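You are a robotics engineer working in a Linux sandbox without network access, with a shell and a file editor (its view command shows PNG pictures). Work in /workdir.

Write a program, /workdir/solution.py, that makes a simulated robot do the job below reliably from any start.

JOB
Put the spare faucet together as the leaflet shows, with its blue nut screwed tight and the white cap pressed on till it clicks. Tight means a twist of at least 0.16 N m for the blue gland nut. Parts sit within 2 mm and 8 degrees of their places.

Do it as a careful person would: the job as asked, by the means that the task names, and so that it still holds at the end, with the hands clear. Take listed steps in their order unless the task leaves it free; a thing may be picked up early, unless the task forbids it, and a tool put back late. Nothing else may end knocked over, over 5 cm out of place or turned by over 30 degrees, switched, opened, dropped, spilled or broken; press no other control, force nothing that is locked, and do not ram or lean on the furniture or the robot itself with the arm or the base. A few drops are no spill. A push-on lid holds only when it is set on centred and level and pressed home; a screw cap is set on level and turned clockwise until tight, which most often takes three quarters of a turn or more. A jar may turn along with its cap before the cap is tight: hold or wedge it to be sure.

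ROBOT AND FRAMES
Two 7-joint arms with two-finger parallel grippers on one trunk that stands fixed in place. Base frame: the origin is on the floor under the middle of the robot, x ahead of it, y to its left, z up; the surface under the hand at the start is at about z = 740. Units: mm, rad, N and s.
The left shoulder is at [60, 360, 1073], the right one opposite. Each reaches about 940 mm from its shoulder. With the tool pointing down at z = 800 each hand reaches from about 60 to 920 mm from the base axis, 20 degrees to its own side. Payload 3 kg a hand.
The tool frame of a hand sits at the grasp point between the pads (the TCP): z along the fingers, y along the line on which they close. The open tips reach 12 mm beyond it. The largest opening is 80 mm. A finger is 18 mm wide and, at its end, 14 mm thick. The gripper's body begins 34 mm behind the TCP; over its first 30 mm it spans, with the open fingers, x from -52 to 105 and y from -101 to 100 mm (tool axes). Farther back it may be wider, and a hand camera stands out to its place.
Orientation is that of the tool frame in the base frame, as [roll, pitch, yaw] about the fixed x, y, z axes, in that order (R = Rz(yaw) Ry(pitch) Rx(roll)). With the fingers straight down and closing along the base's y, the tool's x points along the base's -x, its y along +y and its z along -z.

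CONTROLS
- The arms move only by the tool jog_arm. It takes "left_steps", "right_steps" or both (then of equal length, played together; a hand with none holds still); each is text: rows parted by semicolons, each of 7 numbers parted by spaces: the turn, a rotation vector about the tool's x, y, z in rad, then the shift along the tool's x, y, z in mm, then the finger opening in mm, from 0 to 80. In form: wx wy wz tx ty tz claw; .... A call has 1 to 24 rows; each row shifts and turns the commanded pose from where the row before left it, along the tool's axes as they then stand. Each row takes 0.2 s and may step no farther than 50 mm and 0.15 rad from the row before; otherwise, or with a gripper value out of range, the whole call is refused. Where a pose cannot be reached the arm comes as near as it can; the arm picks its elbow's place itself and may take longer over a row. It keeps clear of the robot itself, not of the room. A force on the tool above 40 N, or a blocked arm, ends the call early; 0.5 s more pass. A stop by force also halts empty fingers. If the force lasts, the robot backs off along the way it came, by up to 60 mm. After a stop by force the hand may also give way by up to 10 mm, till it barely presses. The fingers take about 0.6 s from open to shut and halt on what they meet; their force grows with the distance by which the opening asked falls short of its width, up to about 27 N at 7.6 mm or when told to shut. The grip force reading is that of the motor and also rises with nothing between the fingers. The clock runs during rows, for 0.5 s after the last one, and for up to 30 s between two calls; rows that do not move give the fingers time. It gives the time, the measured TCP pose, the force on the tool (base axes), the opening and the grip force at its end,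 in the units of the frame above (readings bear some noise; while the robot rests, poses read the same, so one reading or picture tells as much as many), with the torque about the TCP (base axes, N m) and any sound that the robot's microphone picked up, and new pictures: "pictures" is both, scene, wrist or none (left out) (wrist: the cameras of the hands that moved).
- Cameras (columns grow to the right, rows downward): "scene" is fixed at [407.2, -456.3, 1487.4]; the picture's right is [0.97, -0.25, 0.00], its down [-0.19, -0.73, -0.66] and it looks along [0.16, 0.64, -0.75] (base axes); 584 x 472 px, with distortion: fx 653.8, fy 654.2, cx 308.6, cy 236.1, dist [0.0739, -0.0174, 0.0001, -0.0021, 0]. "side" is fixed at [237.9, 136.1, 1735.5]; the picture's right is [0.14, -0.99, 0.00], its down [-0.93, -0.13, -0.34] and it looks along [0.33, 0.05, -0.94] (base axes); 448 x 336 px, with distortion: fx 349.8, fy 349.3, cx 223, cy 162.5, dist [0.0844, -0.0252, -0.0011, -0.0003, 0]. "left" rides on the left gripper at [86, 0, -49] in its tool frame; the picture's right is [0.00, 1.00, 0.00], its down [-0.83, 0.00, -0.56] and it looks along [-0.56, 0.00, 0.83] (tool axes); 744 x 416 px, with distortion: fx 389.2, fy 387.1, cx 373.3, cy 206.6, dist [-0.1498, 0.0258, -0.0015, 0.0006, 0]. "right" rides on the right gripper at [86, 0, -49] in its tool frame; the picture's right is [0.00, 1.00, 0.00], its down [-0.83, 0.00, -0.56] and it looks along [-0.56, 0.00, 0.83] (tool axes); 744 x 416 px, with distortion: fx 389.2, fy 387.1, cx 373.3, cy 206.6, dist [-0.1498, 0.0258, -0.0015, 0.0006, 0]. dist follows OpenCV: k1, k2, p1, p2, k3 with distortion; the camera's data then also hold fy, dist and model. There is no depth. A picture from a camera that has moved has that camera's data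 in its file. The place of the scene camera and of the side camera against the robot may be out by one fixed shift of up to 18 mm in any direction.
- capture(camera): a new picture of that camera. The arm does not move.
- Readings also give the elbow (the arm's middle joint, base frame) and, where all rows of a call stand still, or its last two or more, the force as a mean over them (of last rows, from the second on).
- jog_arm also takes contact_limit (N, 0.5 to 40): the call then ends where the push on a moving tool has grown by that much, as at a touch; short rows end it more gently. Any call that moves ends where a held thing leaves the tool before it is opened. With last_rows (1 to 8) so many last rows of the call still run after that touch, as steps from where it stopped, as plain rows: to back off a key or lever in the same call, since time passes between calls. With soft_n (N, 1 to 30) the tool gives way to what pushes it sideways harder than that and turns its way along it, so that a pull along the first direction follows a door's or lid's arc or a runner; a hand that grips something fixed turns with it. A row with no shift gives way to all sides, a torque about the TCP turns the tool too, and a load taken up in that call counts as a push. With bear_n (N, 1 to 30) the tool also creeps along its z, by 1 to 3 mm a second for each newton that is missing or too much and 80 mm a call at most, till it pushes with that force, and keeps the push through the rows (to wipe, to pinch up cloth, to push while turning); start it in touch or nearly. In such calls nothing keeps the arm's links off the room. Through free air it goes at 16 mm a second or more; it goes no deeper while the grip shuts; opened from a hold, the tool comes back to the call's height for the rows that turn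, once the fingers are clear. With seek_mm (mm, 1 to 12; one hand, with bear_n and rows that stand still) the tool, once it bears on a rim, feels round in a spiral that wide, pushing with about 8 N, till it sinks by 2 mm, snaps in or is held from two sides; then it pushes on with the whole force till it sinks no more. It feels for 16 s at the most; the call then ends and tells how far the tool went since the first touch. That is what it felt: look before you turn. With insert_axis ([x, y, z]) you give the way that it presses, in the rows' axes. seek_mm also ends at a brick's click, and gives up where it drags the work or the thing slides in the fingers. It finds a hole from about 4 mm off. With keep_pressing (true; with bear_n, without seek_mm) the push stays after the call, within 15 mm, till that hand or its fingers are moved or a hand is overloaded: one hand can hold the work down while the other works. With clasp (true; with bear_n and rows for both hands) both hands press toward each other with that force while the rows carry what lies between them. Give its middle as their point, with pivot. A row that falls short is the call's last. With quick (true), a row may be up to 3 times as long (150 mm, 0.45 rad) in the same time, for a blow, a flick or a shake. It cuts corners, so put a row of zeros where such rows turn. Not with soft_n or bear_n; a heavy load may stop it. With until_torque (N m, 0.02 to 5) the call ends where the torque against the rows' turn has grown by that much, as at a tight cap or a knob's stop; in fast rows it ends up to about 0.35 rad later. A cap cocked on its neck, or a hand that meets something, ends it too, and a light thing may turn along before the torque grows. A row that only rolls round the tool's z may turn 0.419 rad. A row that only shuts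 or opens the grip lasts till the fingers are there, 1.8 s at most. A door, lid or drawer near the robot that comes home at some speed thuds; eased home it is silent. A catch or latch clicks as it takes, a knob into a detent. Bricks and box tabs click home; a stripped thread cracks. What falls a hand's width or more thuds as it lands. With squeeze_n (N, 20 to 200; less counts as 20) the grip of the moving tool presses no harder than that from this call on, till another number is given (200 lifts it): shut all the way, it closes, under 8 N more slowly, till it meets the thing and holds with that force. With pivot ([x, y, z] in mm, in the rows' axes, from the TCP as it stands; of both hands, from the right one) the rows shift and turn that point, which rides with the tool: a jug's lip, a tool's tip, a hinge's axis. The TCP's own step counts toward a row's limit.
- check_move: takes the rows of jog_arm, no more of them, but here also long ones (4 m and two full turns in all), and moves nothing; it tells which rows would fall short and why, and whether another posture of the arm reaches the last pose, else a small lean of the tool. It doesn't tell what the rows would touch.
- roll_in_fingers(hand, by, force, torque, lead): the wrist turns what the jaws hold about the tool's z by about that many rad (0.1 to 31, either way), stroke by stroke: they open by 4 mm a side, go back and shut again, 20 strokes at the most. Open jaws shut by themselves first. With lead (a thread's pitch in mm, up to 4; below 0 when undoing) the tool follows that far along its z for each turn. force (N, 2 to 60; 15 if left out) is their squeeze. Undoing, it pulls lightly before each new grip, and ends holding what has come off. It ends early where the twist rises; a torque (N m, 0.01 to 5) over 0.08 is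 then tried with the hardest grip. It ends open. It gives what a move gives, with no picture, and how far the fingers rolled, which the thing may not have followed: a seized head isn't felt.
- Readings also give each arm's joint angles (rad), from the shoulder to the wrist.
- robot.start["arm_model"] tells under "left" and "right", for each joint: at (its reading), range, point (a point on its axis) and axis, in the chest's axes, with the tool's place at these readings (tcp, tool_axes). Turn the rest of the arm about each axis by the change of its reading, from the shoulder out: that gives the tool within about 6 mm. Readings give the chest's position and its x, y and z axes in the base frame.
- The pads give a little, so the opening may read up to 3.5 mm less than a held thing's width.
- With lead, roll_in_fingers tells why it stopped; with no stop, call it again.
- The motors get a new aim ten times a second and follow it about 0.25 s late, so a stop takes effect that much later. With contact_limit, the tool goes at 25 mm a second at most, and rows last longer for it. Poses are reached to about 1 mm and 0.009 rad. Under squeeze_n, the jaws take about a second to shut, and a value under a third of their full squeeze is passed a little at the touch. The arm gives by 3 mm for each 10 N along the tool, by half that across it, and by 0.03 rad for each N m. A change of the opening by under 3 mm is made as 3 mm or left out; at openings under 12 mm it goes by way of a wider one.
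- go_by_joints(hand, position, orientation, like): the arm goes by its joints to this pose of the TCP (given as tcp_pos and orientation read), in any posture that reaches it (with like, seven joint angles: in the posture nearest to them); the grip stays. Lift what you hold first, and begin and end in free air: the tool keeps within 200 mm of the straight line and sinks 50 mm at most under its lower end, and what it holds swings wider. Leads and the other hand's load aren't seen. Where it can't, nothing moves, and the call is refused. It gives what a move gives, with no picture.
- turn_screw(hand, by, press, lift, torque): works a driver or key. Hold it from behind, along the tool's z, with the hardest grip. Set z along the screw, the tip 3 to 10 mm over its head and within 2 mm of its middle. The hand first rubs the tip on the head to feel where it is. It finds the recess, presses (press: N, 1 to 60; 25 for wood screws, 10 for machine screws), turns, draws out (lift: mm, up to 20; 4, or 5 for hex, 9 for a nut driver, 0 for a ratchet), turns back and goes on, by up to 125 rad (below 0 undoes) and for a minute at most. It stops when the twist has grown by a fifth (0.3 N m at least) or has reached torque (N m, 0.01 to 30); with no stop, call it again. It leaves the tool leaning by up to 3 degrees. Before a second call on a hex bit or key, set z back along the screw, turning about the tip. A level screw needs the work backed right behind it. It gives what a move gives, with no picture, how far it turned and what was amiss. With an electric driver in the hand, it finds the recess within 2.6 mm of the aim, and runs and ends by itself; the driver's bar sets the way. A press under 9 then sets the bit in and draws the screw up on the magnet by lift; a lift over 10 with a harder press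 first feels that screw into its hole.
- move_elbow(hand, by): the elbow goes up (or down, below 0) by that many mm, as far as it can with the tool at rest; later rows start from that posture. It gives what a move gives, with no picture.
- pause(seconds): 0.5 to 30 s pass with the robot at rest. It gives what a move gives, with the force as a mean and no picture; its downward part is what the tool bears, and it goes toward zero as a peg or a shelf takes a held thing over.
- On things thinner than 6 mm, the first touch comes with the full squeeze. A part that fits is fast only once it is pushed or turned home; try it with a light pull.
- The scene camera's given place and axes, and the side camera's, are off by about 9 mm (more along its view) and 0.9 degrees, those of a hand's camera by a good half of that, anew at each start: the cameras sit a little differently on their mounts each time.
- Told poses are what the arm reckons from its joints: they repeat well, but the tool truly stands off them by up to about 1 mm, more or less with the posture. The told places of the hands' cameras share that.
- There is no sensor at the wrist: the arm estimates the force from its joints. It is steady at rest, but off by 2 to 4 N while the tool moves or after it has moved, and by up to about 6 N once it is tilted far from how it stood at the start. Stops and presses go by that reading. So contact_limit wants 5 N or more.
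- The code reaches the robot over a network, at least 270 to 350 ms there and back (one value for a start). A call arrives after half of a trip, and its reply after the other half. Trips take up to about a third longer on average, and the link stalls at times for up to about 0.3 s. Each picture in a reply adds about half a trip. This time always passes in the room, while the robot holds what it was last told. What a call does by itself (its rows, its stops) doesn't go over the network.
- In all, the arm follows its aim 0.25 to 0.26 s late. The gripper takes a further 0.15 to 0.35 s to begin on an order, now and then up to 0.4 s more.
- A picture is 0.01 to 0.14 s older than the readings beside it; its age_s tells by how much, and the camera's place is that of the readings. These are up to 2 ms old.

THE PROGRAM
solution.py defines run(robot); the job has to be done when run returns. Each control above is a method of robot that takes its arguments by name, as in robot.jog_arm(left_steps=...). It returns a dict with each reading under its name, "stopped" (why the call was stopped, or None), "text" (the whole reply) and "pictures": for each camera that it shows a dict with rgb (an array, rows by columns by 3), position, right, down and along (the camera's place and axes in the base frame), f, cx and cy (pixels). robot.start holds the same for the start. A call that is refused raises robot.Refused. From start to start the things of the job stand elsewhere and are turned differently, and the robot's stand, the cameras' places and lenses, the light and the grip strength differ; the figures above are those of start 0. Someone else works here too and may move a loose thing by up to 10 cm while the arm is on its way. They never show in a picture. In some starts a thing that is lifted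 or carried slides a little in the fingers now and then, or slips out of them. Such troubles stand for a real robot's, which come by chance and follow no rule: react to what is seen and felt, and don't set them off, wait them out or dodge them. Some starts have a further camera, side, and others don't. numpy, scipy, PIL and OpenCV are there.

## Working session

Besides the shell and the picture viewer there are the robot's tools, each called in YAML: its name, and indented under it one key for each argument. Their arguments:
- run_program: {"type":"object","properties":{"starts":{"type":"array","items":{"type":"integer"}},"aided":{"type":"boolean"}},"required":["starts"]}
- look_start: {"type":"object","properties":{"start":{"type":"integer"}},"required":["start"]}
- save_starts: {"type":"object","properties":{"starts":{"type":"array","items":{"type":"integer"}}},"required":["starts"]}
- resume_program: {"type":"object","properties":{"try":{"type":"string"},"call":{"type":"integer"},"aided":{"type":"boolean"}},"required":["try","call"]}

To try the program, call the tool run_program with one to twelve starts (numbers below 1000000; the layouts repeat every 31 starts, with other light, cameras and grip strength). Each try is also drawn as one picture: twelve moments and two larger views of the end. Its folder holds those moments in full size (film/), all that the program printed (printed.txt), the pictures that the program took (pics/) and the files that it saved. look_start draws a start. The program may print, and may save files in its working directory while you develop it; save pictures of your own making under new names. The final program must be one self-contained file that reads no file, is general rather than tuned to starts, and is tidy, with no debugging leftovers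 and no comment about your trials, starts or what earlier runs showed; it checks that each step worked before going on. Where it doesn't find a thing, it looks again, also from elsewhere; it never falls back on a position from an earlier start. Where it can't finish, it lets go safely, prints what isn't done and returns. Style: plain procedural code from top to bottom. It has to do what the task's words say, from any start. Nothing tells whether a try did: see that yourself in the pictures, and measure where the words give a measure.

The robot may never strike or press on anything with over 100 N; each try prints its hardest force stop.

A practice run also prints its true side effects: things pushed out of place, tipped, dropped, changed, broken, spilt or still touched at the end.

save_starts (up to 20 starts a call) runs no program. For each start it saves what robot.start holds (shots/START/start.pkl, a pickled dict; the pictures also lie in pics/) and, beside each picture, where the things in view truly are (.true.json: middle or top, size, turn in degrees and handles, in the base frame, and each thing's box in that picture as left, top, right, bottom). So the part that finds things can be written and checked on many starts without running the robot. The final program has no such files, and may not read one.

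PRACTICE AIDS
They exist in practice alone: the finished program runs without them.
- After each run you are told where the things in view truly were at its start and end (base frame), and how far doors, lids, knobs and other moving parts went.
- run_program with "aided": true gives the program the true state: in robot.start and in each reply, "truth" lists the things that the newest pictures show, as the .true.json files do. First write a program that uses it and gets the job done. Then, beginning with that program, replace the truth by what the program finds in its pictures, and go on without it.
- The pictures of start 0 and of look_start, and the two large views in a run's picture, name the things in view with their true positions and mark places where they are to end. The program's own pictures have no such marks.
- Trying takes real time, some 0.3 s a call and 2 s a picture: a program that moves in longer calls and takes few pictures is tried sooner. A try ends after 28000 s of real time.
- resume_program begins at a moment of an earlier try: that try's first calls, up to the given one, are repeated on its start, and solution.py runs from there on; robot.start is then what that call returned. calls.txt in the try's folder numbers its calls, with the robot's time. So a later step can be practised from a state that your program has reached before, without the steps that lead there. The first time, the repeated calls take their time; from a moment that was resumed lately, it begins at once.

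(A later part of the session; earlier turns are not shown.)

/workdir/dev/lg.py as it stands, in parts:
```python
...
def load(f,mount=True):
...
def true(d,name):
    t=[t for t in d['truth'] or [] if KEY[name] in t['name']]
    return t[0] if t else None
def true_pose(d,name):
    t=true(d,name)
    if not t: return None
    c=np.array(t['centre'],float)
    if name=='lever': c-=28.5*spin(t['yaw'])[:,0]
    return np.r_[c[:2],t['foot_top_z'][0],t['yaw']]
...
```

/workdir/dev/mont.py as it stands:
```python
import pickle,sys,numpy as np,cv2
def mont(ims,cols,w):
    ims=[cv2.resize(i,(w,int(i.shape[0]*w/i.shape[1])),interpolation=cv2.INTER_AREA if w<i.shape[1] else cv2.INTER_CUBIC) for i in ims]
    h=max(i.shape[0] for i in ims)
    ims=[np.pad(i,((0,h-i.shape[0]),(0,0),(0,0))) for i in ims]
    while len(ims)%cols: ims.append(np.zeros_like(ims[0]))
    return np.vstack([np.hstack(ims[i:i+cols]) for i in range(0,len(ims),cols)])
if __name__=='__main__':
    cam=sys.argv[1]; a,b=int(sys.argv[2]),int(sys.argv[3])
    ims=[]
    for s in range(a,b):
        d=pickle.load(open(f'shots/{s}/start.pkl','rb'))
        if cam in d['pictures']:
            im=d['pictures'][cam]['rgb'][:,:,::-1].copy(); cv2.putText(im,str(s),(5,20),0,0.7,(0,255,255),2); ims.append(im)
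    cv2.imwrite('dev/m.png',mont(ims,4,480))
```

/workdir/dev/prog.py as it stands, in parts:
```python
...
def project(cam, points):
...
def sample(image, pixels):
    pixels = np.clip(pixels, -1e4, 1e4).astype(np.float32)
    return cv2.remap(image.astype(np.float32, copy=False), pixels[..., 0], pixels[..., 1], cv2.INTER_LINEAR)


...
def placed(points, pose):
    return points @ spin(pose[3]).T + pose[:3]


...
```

```bash
cd /workdir; cat dev/src/d_plan.py dev/src/e_steps.py; cat dev/wrap.py; cat dev/lg.py
```

```text
# ---------------------------------------------------------------- taking a part

def clearance(points, p, yaw, lean, opening):
    """How near the hand in this pose comes to any of the points."""
    half = opening / 2
    boxes = np.array([[(-9, half, -8), (9, half + 15, TIP)], [(-11, half, -34), (11, half + 28, -8)],     # a finger
                      [(-30, 0, -110), (30, 101, -34)], [(-52, 0, -82), (0, 19, -42)],                    # the body
                      [(30, 0, -75), (105, 21, -30)], [(-58, 0, -330), (58, 58, -110)]])                  # camera, wrist
    q = (points[np.linalg.norm(points[:, :2] - p[:2], axis=1) < 220] - p) @ frame(yaw, lean)
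    q[:, 1] = np.abs(q[:, 1])
    gaps = np.maximum(np.maximum(boxes[:, :1] - q, q - boxes[:, 1:]), 0)
    return np.linalg.norm(gaps, axis=2).min(initial=100)


def obstacles(but):
    return np.vstack([world['fixed']] + [part_points(name, part['pose']) for name, part in world['parts'].items() if name != but])


def grip_point(name, foot, lean):
    """The TCP that holds the part whose foot is there."""
    angle = np.radians(abs(lean))
    return np.asarray(foot[:3]) + (0, 0, PARTS[name]['tips'] + TIP * np.cos(angle) + 7 * np.sin(angle))


def open_width(name):
    return PARTS[name]['width'] + 17


def fitting_yaw(name, turned):
    """The hand's yaw over the faucet when it holds the part turned by so much against itself."""
    middle = bearing('left', world['bore']) if world['lean'] else 0
    if name == 'disc':                    # its windows lie across the spout
        return middle + wrap(90 - turned - middle, 180)
    if name == 'lever':
        return wrap(180 + world['square'] - turned)
    return 0.0


def choose_grip(name):
    """The hand, yaw and lean to take the part with, and whether it can go straight in like that."""
    pose = world['parts'][name]['pose']
    points, choices = obstacles(name), []
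    for hand in SHOULDER:
        az = bearing(hand, pose)
        if name == 'lever':
            yaws = [az + wrap(pose[3] + off - az) for off in (180, 172, 188, 0, 8, -8)]
        else:
            yaws = np.round(az / 10) * 10 + np.arange(-130, 131, 10)
        for lean in {world['lean'], 0, 9, 16, -12, -24}:
            p = grip_point(name, pose, lean)
            for yaw in yaws:
                if not in_reach(hand, p, yaw, lean):
                    continue
                room = clearance(points, p, yaw, lean, open_width(name))
                final = fitting_yaw(name, pose[3] - yaw)
                direct = (hand == 'left' and lean == world['lean'] and room > 7 and abs(final) <= 70
                          and in_reach(hand, world['bore'] + (0, 0, 40), final, lean))
                cost = (0 if direct else 100 + abs(lean) + 15 * (hand == 'right')) - 3 * min(room, 20) \
                    + 0.1 * abs(yaw - az) + 0.15 * abs(final) * direct
                if np.linalg.norm(world[hand]['p'][:2] - pose[:2]) < 15 and abs(world[hand]['yaw'] - yaw) < 3:
                    cost -= 12
                if room > 3:
                    choices.append((cost, hand, yaw, lean, direct))
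    if not choices:
        raise Trouble(f'no hand can get at the {name}')
    return min(choices)[1:]


def search(name):
    """Look for the part all over the table, from other places each time."""
    world['parts'].pop(name, None)
    for shift, turn in [((0, 0), 0), ((40, -70), 30), ((-50, 50), -35)]:
        if name in note_parts(survey(shift, turn)):
            return
    raise Trouble(f'the {name} is nowhere to be seen')


def calibrate_on_part(hand, name):
    """Find the camera's mount from several looks at a part."""
    pose, sights = world['parts'][name]['pose'], []
    az = bearing(hand, pose)
    for distance, turn in [(330, 0), (260, -45), (260, 45), (260, 0)]:
        p, yaw, lean = view_pose(pose[:3], distance, az + turn, 0)
        while not in_reach(hand, p, yaw, lean) or clearance(world['fixed'], p, yaw, lean, 80) < 20:
            p = p - spin(az)[:, 0] * 5
        travel(hand, p, yaw, lean)
        cam = shoot(hand)
        seen = spot_parts(cam).get(name)
        if seen:
            sights.append(measure_part(cam, name, seen['pose']))
    if len(sights) < 3:
        raise Trouble(f'the {hand} hand does not see the {name}')
    mount, pose, error = solve_mount(sights)
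    if error > 0.6:
        raise Trouble(f'the {name} moved')
    world[hand].update(mount=mount, calibrated=True)
    world['parts'][name]['pose'] = pose


def take(name):
    """Grip the part and lift it. Returns the hand and whether the part can go straight in."""
    for _ in range(8):
        if name not in world['parts']:
            search(name)
        hand, yaw, lean, direct = choose_grip(name)
        park('right' if hand == 'left' else 'left')
        if not world[hand].get('calibrated'):
            calibrate_on_part(hand, name)
        before = world['parts'][name]['pose']
        world[hand]['opening'] = open_width(name)
        travel(hand, grip_point(name, before, lean) + (0, 0, 55), yaw, lean)
        cam = shoot(hand)
        if name not in note_parts([cam]):
            del world['parts'][name]
            continue
        pose = world['parts'][name]['pose'] = measure_part(cam, name, world['parts'][name]['pose'])['pose']
        again = choose_grip(name)
        if np.linalg.norm(pose[:2] - before[:2]) > 8 or again[::3] != (hand, direct) or abs(again[1] - yaw) > 3 or again[2] != lean:
            continue
        p = grip_point(name, pose, lean)
        move_exactly(hand, p + (0, 0, 22), again[1])
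        sight = measure_part(shoot(hand), name, pose)
        if sight['quality'] < 0.4 or np.linalg.norm(sight['pose'][:2] - pose[:2]) > 3:
            print('last look', round(sight['quality'], 2), np.round(sight['pose'] - pose, 1))
            continue
        pose = sight['pose']
        p = grip_point(name, pose, lean)
        if move(hand, p, touch=8, step=5):
            print('touched on the way down', measured(hand)[0] - p)
            continue
        move_exactly(hand, p)
        if abs(set_fingers(hand, 0) - PARTS[name]['width']) > 2.5:
            print('opening', world['reply'][hand + '_opening'])
            set_fingers(hand, open_width(name))
            continue
        here, axes = measured(hand)
        offset = (pose[:3] - here) @ axes * (1, 0, 1)
        world['held'] = dict(hand=hand, name=name, offset=offset, turned=pose[3] - world[hand]['yaw'])
        del world['parts'][name]
        shoot(hand)
        rise(hand)
        shoot(hand)
        return hand, direct
    raise Trouble(f'the {name} could not be gripped')


def tcp_for(foot, yaw):
    """The TCP that puts the held part's foot there."""
    held = world['held']
    return np.asarray(foot, float) - frame(yaw, world[held['hand']]['lean']) @ held['offset']


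def let_go():
    held = world.pop('held')
    set_fingers(held['hand'], open_width(held['name']))
    rise(held['hand'])


def free_spot(hand):
    """A bare place on the table where both the given hand and the left one have room."""
    grid = level_grid(MAP_CORNER, MAP_SIZE, CELL, TABLE)[::4, ::4]
    bare = ndimage.distance_transform_edt(np.pad(world['bare'], 1))[1:-1:4, 1:-1:4] * CELL
    points = obstacles(None)
    tall = points[:, 2] > TABLE + 30
    best = None
    for spot in grid[bare > 45]:
        if all(380 < np.linalg.norm(spot[:2] - SHOULDER[h]) < 720 for h in (hand, 'left')):
            gaps = np.linalg.norm(points[:, :2] - spot[:2], axis=1)
            value = min(gaps[tall].min() - 60, gaps.min(), 90) - 0.05 * np.linalg.norm(spot[:2] - world['bore'][:2] + (170, 0))
            if best is None or value > best[0]:
                best = value, spot
    if best is None:
        raise Trouble('there is no free spot on the table')
    return best[1]


def set_down():
    """Stand the held part on a free spot, the lever turned as near to the spout's direction as may be."""
    hand, name, turned = (world['held'][key] for key in ('hand', 'name', 'turned'))
    spot = free_spot(hand)
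    yaw = az = bearing(hand, spot)
    if name == 'lever':
        yaw = az + np.clip(wrap(180 + bearing('left', spot) - turned - az), -120, 120)
    p = tcp_for(spot, yaw)
    travel(hand, p + (0, 0, 15), yaw, world[hand]['lean'])
    move(hand, p - (0, 0, 1), touch=6, step=2)
    let_go()
    world['parts'][name] = dict(pose=np.r_[spot, yaw + turned])


# ---------------------------------------------------------------- fitting a part

def lower_onto_faucet(name, clear, goal):
    """Bring the held part's foot down the bore's axis from the height clear to the height goal.

    Returns the height that it reached.
    """
    hand, axis = 'left', world['bore'] * (1, 1, 0)
    yaw = fitting_yaw(name, world['held']['turned'])
    travel(hand, tcp_for(axis + (0, 0, clear + 12), yaw), yaw, world['lean'])
    shoot(hand)
    move_exactly(hand, tcp_for(axis + (0, 0, clear + 2), yaw))
    aim = tcp_for(axis + (0, 0, goal), yaw)
    move(hand, aim, touch=7, step=1.5)
    return goal + measured(hand)[0][2] - aim[2]


def feel_in(goal, reached):
    """Where the part has caught on an edge, feel round for the way in."""
    hand = 'left'
    for _ in range(2):
        if reached - goal < 2:
            break
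        floor = measured(hand)[0][2] - reached
        jog(hand, [[0] * 6] * 3, bear_n=8, seek_mm=3)
        reached = measured(hand)[0][2] - floor
        print('seek', world['reply']['text'].split('chest axes')[1][60:], reached, goal)
    return reached


def look_at_faucet(height, slant):
    """A picture of the bore's axis at this height, slant degrees from straight above."""
    hand, target = 'left', np.r_[world['bore'][:2], height]
    az = bearing(hand, target)
    for back in range(0, 100, 4):
        for yaw in (0, az + 45, az + 80):
            eye = target + (0, 0, RIM + 125 - height) - spin(yaw)[:, 0] * (RIM + 125 - height) * np.tan(np.radians(slant))
            p = eye - frame(yaw, 0) @ CAMERA - spin(az)[:, 0] * back
            if in_reach(hand, p, yaw, 0):
                travel(hand, p, yaw, 0)
                return shoot(hand)


def drop_in(name):
    clear = RIM + (36 if name == 'packing ring' else 0)
    goal = RIM + 0.8 - PARTS[name]['tips']
    reached = feel_in(goal, lower_onto_faucet(name, clear, goal))
    print(name, 'reached', round(reached - goal, 1))
    if reached - goal > 2.5:
        raise Trouble(f'the {name} does not go in')
    let_go()
    look_at_faucet(RIM + PARTS[name]['seat'] + 11, 14)


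def fit_spindle(name):
    goal = RIM + PARTS[name]['seat']
    reached = feel_in(goal, lower_onto_faucet(name, RIM, goal - 1.5))
    print(name, 'reached', round(reached - goal, 1))
    if reached - goal > 2.5:
        raise Trouble(f'the {name} does not go in')
    let_go()
    look_at_faucet(RIM, 20)


def fit_nut(name):
    hand, goal = 'left', RIM - 4
    reached = feel_in(goal, lower_onto_faucet(name, RIM + 36, goal - 2))
    print(name, 'reached', round(reached - goal, 1))
    if reached - goal > 2.5:
        raise Trouble(f'the {name} does not go on')
    world.pop('held')
    set_fingers(hand, 56)
    az = bearing(hand, world['bore'])
    lean = np.degrees(np.arcsin(max(0, np.linalg.norm(world['bore'][:2] - SHOULDER[hand]) - REACH - 6) / WRIST))
    move_exactly(hand, grip_point(name, np.r_[world['bore'][:2], goal], lean), az, lean)
    total = 0
    for _ in range(4):
        world['reply'] = reply = world['robot'].roll_in_fingers(hand=hand, by=20 if total < 1 else 2, force=20, torque=0.33, lead=2)
        total += reply['fingers rolled']
        print('rolled', reply['fingers rolled'], reply['stopped'], reply['left_tcp_pos'], reply['left_elbow'], reply['left_joint angles'])
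        if reply['stopped'] and reply['fingers rolled'] < 0.3:
            break
    adopt_pose(hand)
    rise(hand)
    look_at_faucet(RIM + 7, 34)
    world['square'] = find_square()


def find_square():
    for yaw in (-25, 25):
        p, yaw, lean = view_pose(world['bore'] + (0, 0, 22), 130, yaw, 8)
        travel('left', p, yaw, lean)
        shoot('left')
    return 0.0


def fit_lever(name):
    hand, goal = 'left', RIM + PARTS[name]['seat']
    reached = feel_in(goal, lower_onto_faucet(name, RIM + 36, goal - 1.5))
    print(name, 'reached', round(reached - goal, 1))
    if reached - goal > 2.5:
        raise Trouble(f'the {name} does not go on')
    yaw = world[hand]['yaw'] - world['square']
    move(hand, tcp_for(np.r_[world['bore'][:2], goal], yaw), yaw)
    let_go()
    look_at_faucet(RIM + 28, 40)


def fit_cap(name):
    hand, goal = 'left', RIM + PARTS[name]['seat']
    reached = lower_onto_faucet(name, RIM + 36, goal - 1)
    print(name, 'reached', round(reached - goal, 1))
    if reached - goal > 3:
        reached = feel_in(goal + 1, reached)
    for force in (16, 22, 27):
        if 'snap' in world['reply'].get('heard', ''):
            break
        jog(hand, [[0] * 6] * 6, bear_n=force)
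        print('press', force, world['reply'].get('heard'), world['reply']['left_tcp_pos'])
    let_go()
    look_at_faucet(RIM + 28, 40)


STEPS = {'spindle': fit_spindle, 'nut': fit_nut, 'lever': fit_lever, 'cap': fit_cap}


def recover():
    """Get the hands free and up after a step that failed."""
    if 'held' in world:
        hand, name = world['held']['hand'], world['held']['name']
        rise(hand)
        if world['reply'][hand + '_opening'] > PARTS[name]['width'] - 5:
            set_down()
        else:
            let_go()
    for hand in SHOULDER:
        rise(hand)


def prepare():
    """Find the faucet, the parts and what is in the way."""
    cams = survey()
    rough = max((spot_bore(cam) for cam in cams), key=lambda spot: spot[0])[1]
    travel('left', *view_pose(rough, 260, bearing('left', rough), 0))
    score, world['bore'] = spot_bore(shoot('left'))
    print('bore', rough, world['bore'], score)
    calibrate_on_bore()
    world['left']['calibrated'] = True
    cams = [mounted(cam, world['left']['mount']) for cam in cams]
    note_parts(cams)
    map_obstacles(cams)
    beyond = np.linalg.norm(world['bore'][:2] - SHOULDER['left']) - REACH
    world['lean'] = float(np.ceil(np.degrees(np.arcsin(max(0, beyond) / (0.68 * WRIST)))))


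def run(robot):
    world.clear()
    world.update(robot=robot, reply=robot.start, parts={}, todo=list(PARTS), square=0.0)
    for hand in SHOULDER:
        world[hand] = dict(opening=80.0, mount=np.zeros(6))
        adopt_pose(hand)
    try:
        prepare()
        for name in PARTS:
            for attempt in range(5):
                try:
                    while not take(name)[1]:
                        set_down()
                    STEPS.get(name, drop_in)(name)
                    break
                except Trouble as trouble:
                    print(f'{name}: {trouble}')
                    recover()
            else:
                raise Trouble(f'the {name} could not be fitted')
            world['todo'].remove(name)
    except (Trouble, robot.Refused) as trouble:
        print(f'Not done: {", ".join(world["todo"])} ({trouble})')
    park('left')


# ======== development logging (not part of the program)
import pickle as _pickle, sys as _sys, time as _time
_KEY={'strainer':'strainer','seat ring':'seat ring','disc':'valve disc','spindle':'spindle','packing ring':'packing','nut':'gland','lever':'faucet lever','cap':'lever cap'}
_log={'n':0,'truth':{}}
class _Spy:
    def __init__(s,r): s.r=r; s.start=r.start; s.Refused=r.Refused
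    def __getattr__(s,k):
        f=getattr(s.r,k)
        def g(**kw):
            r=f(**kw)
            if k=='capture':
                fr=_sys._getframe(2); h=kw['camera']; tag=fr.f_code.co_name; name=world['todo'][0].replace(' ','') if world.get('todo') else 'end'
                for t in r.get('truth',[]): _log['truth'][t['name']]=t
                p=dict(r['pictures'][h]); p['rgb']=cv2.imencode('.png',p['rgb'])[1]
                W={q:world[q] for q in ('held','bore','lean','square','parts') if q in world}
                _log['n']+=1
                _pickle.dump(dict(pic=p,hand=h,arm=dict(world[h]),reply={a:b for a,b in world['reply'].items() if a not in('pictures','arm_model','truth')},truth=r.get('truth'),world=W),open(f"p{_log['n']:03d}_{name}_{tag}.pkl",'wb'))
                if 'held' in world and r.get('truth'):
                    H=world['held']; t=[t for t in r['truth'] if _KEY[H['name']] in t['name']]
                    if t:
                        t=t[0]; P,A=measured(h); c=np.array(t['centre'],float)
                        if H['name']=='lever': c-=28.5*spin(t['yaw'])[:,0]
                        c[2]-=t['size'][2]/2 if t['tilt']<1 else PARTS[H['name']]['drums'][-1][2]/2
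                        e=(c-P)@A-H['offset']
                        if np.abs(e).max()>1.9 or t['tilt']>2: print('   ~slid',H['name'],tag,_log['n'],np.round(e,1),'tilt',t['tilt'],'yaw',round(wrap(t['yaw']-world[h]['yaw']-H['turned'])))
            elif isinstance(r,dict):
                if r.get('heard'): print('   ~heard',r['heard'],r['clock'])
                if r.get('stopped') and 'as much as was asked' not in r['stopped'] and k=='jog_arm': print('   ~stop',r['clock'],r['stopped'][:150],r['left_tcp_pos'],r['left_opening'])
                _log['elbow']=max(_log.get('elbow',0),r['left_elbow'][1]); _log['q7']=max(_log.get('q7',0),abs(r['left_joint angles'][6]) if k=='jog_arm' else 0)
            return r
        return g
_run=run; _choose=choose_grip; _prepare=prepare
def choose_grip(name):
    c=_choose(name); 
    if (name,c[0],c[2],c[3],round(c[1]/4))!=_log.get('c'): print('  plan',name,c[0],round(c[1]),c[2],c[3],np.round(world['parts'][name]['pose'][[0,1,3]]))
    _log['c']=(name,c[0],c[2],c[3],round(c[1]/4)); return c
def prepare():
    _prepare(); print('prepared',np.round(world['bore'],2),np.round(world['left']['mount'][:3],1),'lean',world['lean'],'missing',[n for n in PARTS if n not in world['parts']])
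    _pickle.dump({k:v for k,v in world.items() if k not in('robot','reply')},open('world.pkl','wb'))
def run(robot):
    t=_time.process_time()
    try: _run(_Spy(robot))
    finally: print('END elbow',_log.get('elbow'),'q7',_log.get('q7'),'cpu',round(_time.process_time()-t),'pics',_log['n'],'todo',world.get('todo'))
import sys,glob,pickle,os; sys.path.insert(0,'/workdir/dev')
import prog
from prog import *
from mont import mont
KEY={'strainer':'strainer','seat ring':'seat ring','disc':'valve disc','spindle':'spindle','packing ring':'packing','nut':'gland','lever':'faucet lever','cap':'lever cap'}
NAME={k.replace(' ',''):k for k in KEY}
class _R:
    def capture(s,camera): return {'pictures':{camera:s.p}}
_rb=_R()
def load(f,mount=True):
    d=pickle.load(open(f,'rb')); p=dict(d['pic']); p['rgb']=cv2.imdecode(p['rgb'],-1); h=d['hand']
    world['robot']=_rb; _rb.p=p; world[h]=dict(d['arm']); world['reply']=d['reply']
    world.pop('held',None); world.update(d['world'])
    if 'wood' not in world[h]:
        w=pickle.load(open(os.path.dirname(f)+'/world.pkl','rb'))
        if 'wood' in w[h]: world[h]['wood']=w[h]['wood']
    cam=shoot(h); d['rgb']=p['rgb']; d['cam']=cam
    b=os.path.basename(f)[:-4].split('_',2); d['name']=NAME.get(b[1]); d['tag']=b[2]; d['n']=int(b[0][1:])
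    return d
def true(d,name):
    t=[t for t in d['truth'] or [] if KEY[name] in t['name']]
    return t[0] if t else None
def true_pose(d,name):
    t=true(d,name)
    if not t: return None
    c=np.array(t['centre'],float)
    if name=='lever': c-=28.5*spin(t['yaw'])[:,0]
    return np.r_[c[:2],t['foot_top_z'][0],t['yaw']]
def tile(d,centre=None,half=110,size=400,label='',marks=(),gamma=0.75):
    im=d['rgb'][:,:,::-1]
    if centre is None: k=size/744; o=np.zeros(2); out=cv2.resize(im,None,fx=k,fy=k,interpolation=cv2.INTER_AREA)
    else:
        k=size/(2*half); o=np.asarray(centre)-half
        out=cv2.warpAffine(im,np.array([[k,0,-k*o[0]],[0,k,-k*o[1]]]),(size,size),flags=cv2.INTER_CUBIC)
    out=(255*(out/255.)**gamma).astype(np.uint8)
    for pts,col in marks:
        for q in np.reshape(pts,(-1,2)): cv2.circle(out,tuple(int(v) for v in np.clip((q-o)*k*8,-1e5,1e5)),10,col,-1,cv2.LINE_AA,3)
    out=np.ascontiguousarray(out[::-1,::-1]); cv2.putText(out,label,(4,16),0,0.5,(0,255,255),1,cv2.LINE_AA); return out
def save(ims,cols): cv2.imwrite('/workdir/dev/m.png',mont(ims,cols,ims[0].shape[1]))
if __name__=='__main__':
    run=glob.glob(f'/workdir/runs/{sys.argv[1]}*')[0]; cols=int(sys.argv[2]); ims=[]
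    for n in sys.argv[3:]:
        for f in sorted(glob.glob(f'{run}/p{int(n):03d}*' if n.isdigit() else f'{run}/p*{n}*')):
            d=load(f); ims.append(tile(d,size=1900//cols,label=os.path.basename(f)[:-4]))
    save(ims,cols)
```

View /workdir/start0/pics/000_scene.png

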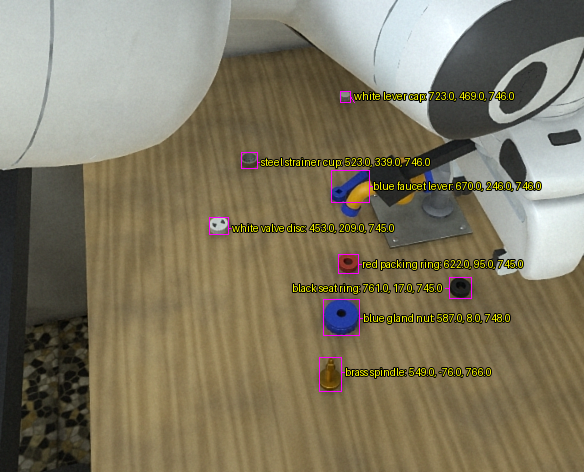

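```bash
cd /workdir; ls runs/020_start124 | head -100; cat runs/020_start124/printed.txt | cut -c1-260; ls shots | head -50
```

```text
calls.txt
film
film.png
p001_strainer_survey.pkl
p002_strainer_survey.pkl
p003_strainer_survey.pkl
p004_strainer_survey.pkl
p005_strainer_prepare.pkl
p006_strainer_calibrate_on_bore.pkl
p007_strainer_calibrate_on_bore.pkl
p008_strainer_calibrate_on_bore.pkl
p009_strainer_calibrate_on_bore.pkl
p010_strainer_calibrate_on_bore.pkl
p011_strainer_calibrate_on_bore.pkl
p012_strainer_calibrate_on_bore.pkl
p013_strainer_take.pkl
p014_strainer_take.pkl
p015_strainer_take.pkl
p016_strainer_take.pkl
p017_strainer_lower_onto_faucet.pkl
p018_strainer_look_at_faucet.pkl
p019_seatring_take.pkl
p020_seatring_take.pkl
p021_seatring_take.pkl
p022_seatring_take.pkl
p023_seatring_lower_onto_faucet.pkl
p024_seatring_look_at_faucet.pkl
p025_disc_take.pkl
p026_disc_take.pkl
p027_disc_take.pkl
p028_disc_take.pkl
p029_disc_lower_onto_faucet.pkl
p030_disc_look_at_faucet.pkl
p031_spindle_take.pkl
p032_spindle_take.pkl
p033_spindle_take.pkl
p034_spindle_take.pkl
p035_spindle_lower_onto_faucet.pkl
p036_spindle_look_at_faucet.pkl
p037_packingring_take.pkl
p038_packingring_take.pkl
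p039_packingring_take.pkl
p040_packingring_take.pkl
p041_packingring_lower_onto_faucet.pkl
p042_packingring_look_at_faucet.pkl
p043_nut_take.pkl
p044_nut_take.pkl
p045_nut_take.pkl
p046_nut_take.pkl
p047_nut_lower_onto_faucet.pkl
p048_nut_look_at_faucet.pkl
p049_nut_find_square.pkl
p050_nut_find_square.pkl
pics
printed.txt
solution.py
world.pkl
bore [720. 173. 845.] [721. 173. 845.] 0.6613589
prepared [719.96 170.05 845.  ] [-4.5  1.4  2.2] lean 0.0 missing []
  plan strainer left 0 0.0 True [522. 341.   0.]
   ~slid strainer take 15 [ 2.4 -0.3 -0. ] tilt 0 yaw 26
   ~stop 102.4 stopped in row 3 (left hand): it sank and bears again, or is held from two sides; the commanded pose is now the measured one [722.0, 169.6, 856.8] 26.4
seek 
stopped in row 3 (left hand): it sank and bears again, or is held from two sides; the commanded pose is now the measured one 839.0011914807637 839.8
strainer reached -0.8
  plan seat ring left -30 0.0 True [760.  19.   0.]
seat ring reached 1.0
  plan disc left -90 0.0 True [453. 209.   0.]
   ~slid disc lower_onto_faucet 29 [ 0.8 -0.3  3.9] tilt 0 yaw -3
disc reached 0.9
  plan spindle left -40 0.0 True [549. -75.   0.]
spindle reached -0.2
  plan packing ring left 30 0.0 True [624.  95.   0.]
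packing ring reached -0.7
  plan nut left -30 0.0 True [586.   8.   0.]
nut reached 0.3
rolled 18.71 the twist at the wrist rose to the torque asked for [720.2, 170.4, 853.8] [333.1, 360.0, 1252.1] [-0.147, 0.761, 0.506, 1.634, -0.463, 0.864, -2.232]
rolled 0.035 the twist at the wrist rose to the torque asked for [720.5, 170.5, 853.9] [333.0, 360.8, 1252.1] [-0.152, 0.763, 0.511, 1.634, -0.466, 0.864, -2.26]
lever: no hand can get at the lever
lever: no hand can get at the lever
lever: no hand can get at the lever
lever: no hand can get at the lever
lever: no hand can get at the lever
Not done: lever, cap (the lever could not be fitted)
END elbow 388.3 q7 2.299 cpu 10 pics 50 todo ['lever', 'cap']
0
1
10
11
12
13
14
15
16
17
18
19
2
20
21
22
23
24
25
26
27
28
29
3
30
31
32
33
4
5
6
62
7
8
9
```

```bash
cd /workdir; python dev/lg.py 020_start124 3 1 2 3 4 13 14 15 16 17 look_at find_sq
```

```text
(no output)
```

View /workdir/dev/m.png

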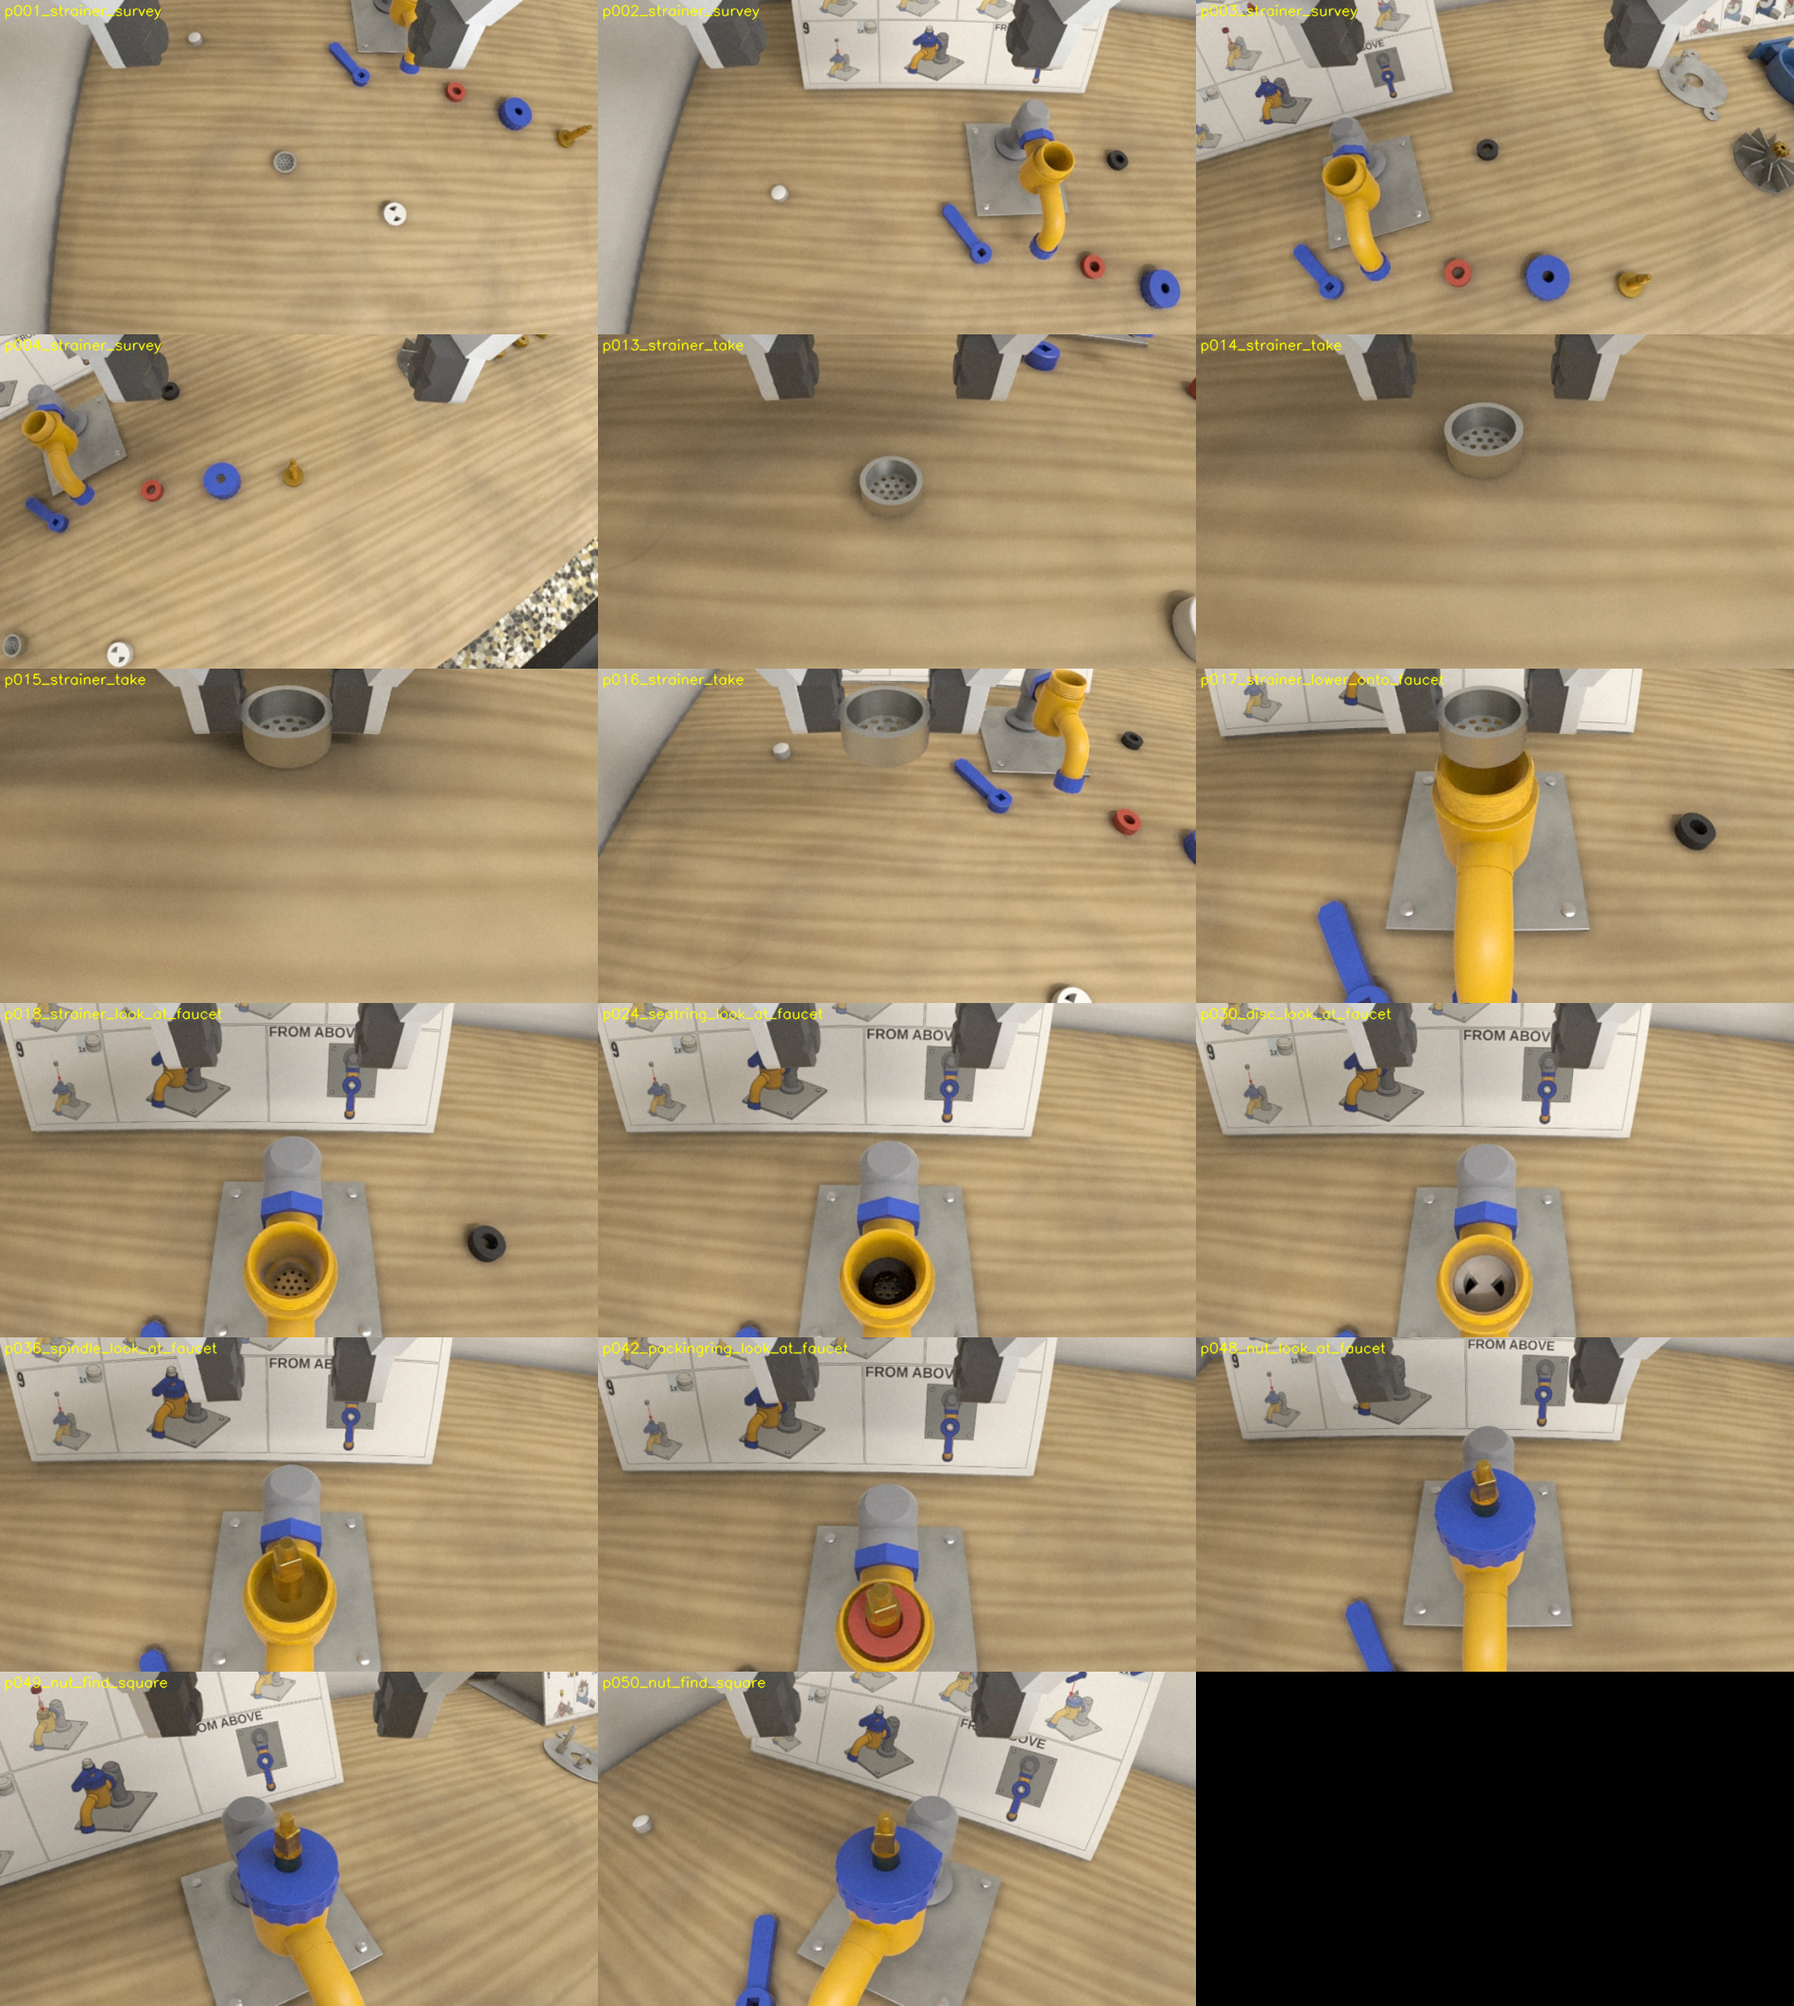

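```bash
cd /workdir; cat > /tmp/a.py <<'E'
import sys; sys.path.insert(0,'dev')
from lg import *
for run in sorted(glob.glob('runs/020*')):
    for f in sorted(glob.glob(run+'/p*look_at*')+glob.glob(run+'/p*find_sq*')):
        d=pickle.load(open(f,'rb'))
        s=''
        for n in ('disc','spindle'):
            t=true(d,n)
            if t and t['centre'][2]>790: s+=f" {n} {np.round(t['centre'],1)} yaw {t['yaw']} tilt {t['tilt']}"
        if s: print(f[5:].replace('_look_at_faucet.pkl',''),s)
fs=sorted(glob.glob('runs/020_start125/p*lever_take*'))
print(len(fs), fs[:3])
ims=[]
for f in [fs[0],'runs/020_start124/p002_strainer_survey.pkl']+sorted(glob.glob('runs/020_start127/p*lever_take*'))[:1]:
    d=load(f); P=true_pose(d,'lever'); cam=d['cam']
    if P is None: continue
    print(f,P,true(d,'lever'))
    for z in (3,9,12):
        x,y=np.meshgrid(np.arange(-20,80,0.16),np.arange(-20,20,0.16))
        g=placed(np.stack([x,y,np.full(x.shape,z)],-1),P)
        im=sample(d['rgb'],project(cam,g)).astype(np.uint8)[:,:,::-1].copy()
        for xx in range(-20,80,10): cv2.line(im,(int((xx+20)/0.16),0),(int((xx+20)/0.16),12),(0,0,255))
        for yy in range(-15,20,5): cv2.line(im,(0,int((yy+20)/0.16)),(12,int((yy+20)/0.16)),(0,0,255))
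        ims.append(im)
cv2.imwrite('dev/m.png',np.vstack([np.hstack(ims[i:i+3]) for i in range(0,len(ims),3)]))
E
python /tmp/a.py
```

```text
020_start124/p030_disc  disc [720. 170. 822.] yaw 86.0 tilt 0
020_start124/p036_spindle  disc [720. 170. 822.] yaw 86.0 tilt 0 spindle [721. 170. 854.] yaw 110.0 tilt 0
020_start124/p042_packingring  disc [720. 170. 822.] yaw 86.0 tilt 0 spindle [720. 170. 854.] yaw 110.0 tilt 0
020_start124/p048_nut  disc [720. 170. 822.] yaw 86.0 tilt 0 spindle [720. 170. 854.] yaw 110.0 tilt 0
020_start124/p049_nut_find_square.pkl  disc [720. 170. 822.] yaw 86.0 tilt 0 spindle [720. 170. 854.] yaw 110.0 tilt 0
020_start124/p050_nut_find_square.pkl  disc [720. 170. 822.] yaw 86.0 tilt 0 spindle [720. 170. 854.] yaw 110.0 tilt 0
020_start125/p030_disc  disc [670.  70. 822.] yaw 91.0 tilt 0
020_start125/p036_spindle  disc [670.  70. 822.] yaw 91.0 tilt 0 spindle [670.  70. 854.] yaw -123.0 tilt 0
020_start125/p042_packingring  disc [670.  70. 822.] yaw 91.0 tilt 0 spindle [670.  70. 854.] yaw -123.0 tilt 0
020_start125/p048_nut  disc [670.  70. 822.] yaw 91.0 tilt 0 spindle [670.  70. 854.] yaw -123.0 tilt 0
020_start125/p049_nut_find_square.pkl  disc [670.  70. 822.] yaw 91.0 tilt 0 spindle [670.  70. 854.] yaw -123.0 tilt 0
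020_start125/p050_nut_find_square.pkl  disc [670.  70. 822.] yaw 91.0 tilt 0 spindle [670.  70. 854.] yaw -123.0 tilt 0
020_start127/p030_disc  disc [670. 120. 822.] yaw 92.0 tilt 0
020_start127/p044_spindle  disc [670. 120. 822.] yaw 92.0 tilt 0 spindle [670. 121. 854.] yaw -41.0 tilt 0
020_start127/p050_packingring  disc [670. 120. 822.] yaw 92.0 tilt 0 spindle [670. 121. 854.] yaw -41.0 tilt 0
020_start127/p056_nut  disc [670. 120. 822.] yaw 92.0 tilt 0 spindle [670. 121. 854.] yaw -41.0 tilt 0
020_start127/p057_nut_find_square.pkl  disc [670. 120. 822.] yaw 92.0 tilt 0 spindle [670. 121. 854.] yaw -41.0 tilt 0
020_start127/p058_nut_find_square.pkl  disc [670. 120. 822.] yaw 92.0 tilt 0 spindle [670. 121. 854.] yaw -41.0 tilt 0
22 ['runs/020_start125/p055_lever_take.pkl', 'runs/020_start125/p060_lever_take.pkl', 'runs/020_start125/p065_lever_take.pkl']
runs/020_start125/p055_lever_take.pkl [ 778.17962753  -49.92977772  740.         -138.        ] {'name': 'blue faucet lever', 'centre': [757.0, -69.0, 746.0], 'size': [80.0, 23.0, 12.0], 'yaw': -138.0, 'tilt': 0, 'foot_top_z': [740.0, 752.0]}
runs/020_start124/p002_strainer_survey.pkl [645.83062926 230.89730097 740.          32.        ] {'name': 'blue faucet lever', 'centre': [670.0, 246.0, 746.0], 'size': [80.0, 23.0, 12.0], 'yaw': 32.0, 'tilt': 0, 'foot_top_z': [740.0, 752.0]}
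```

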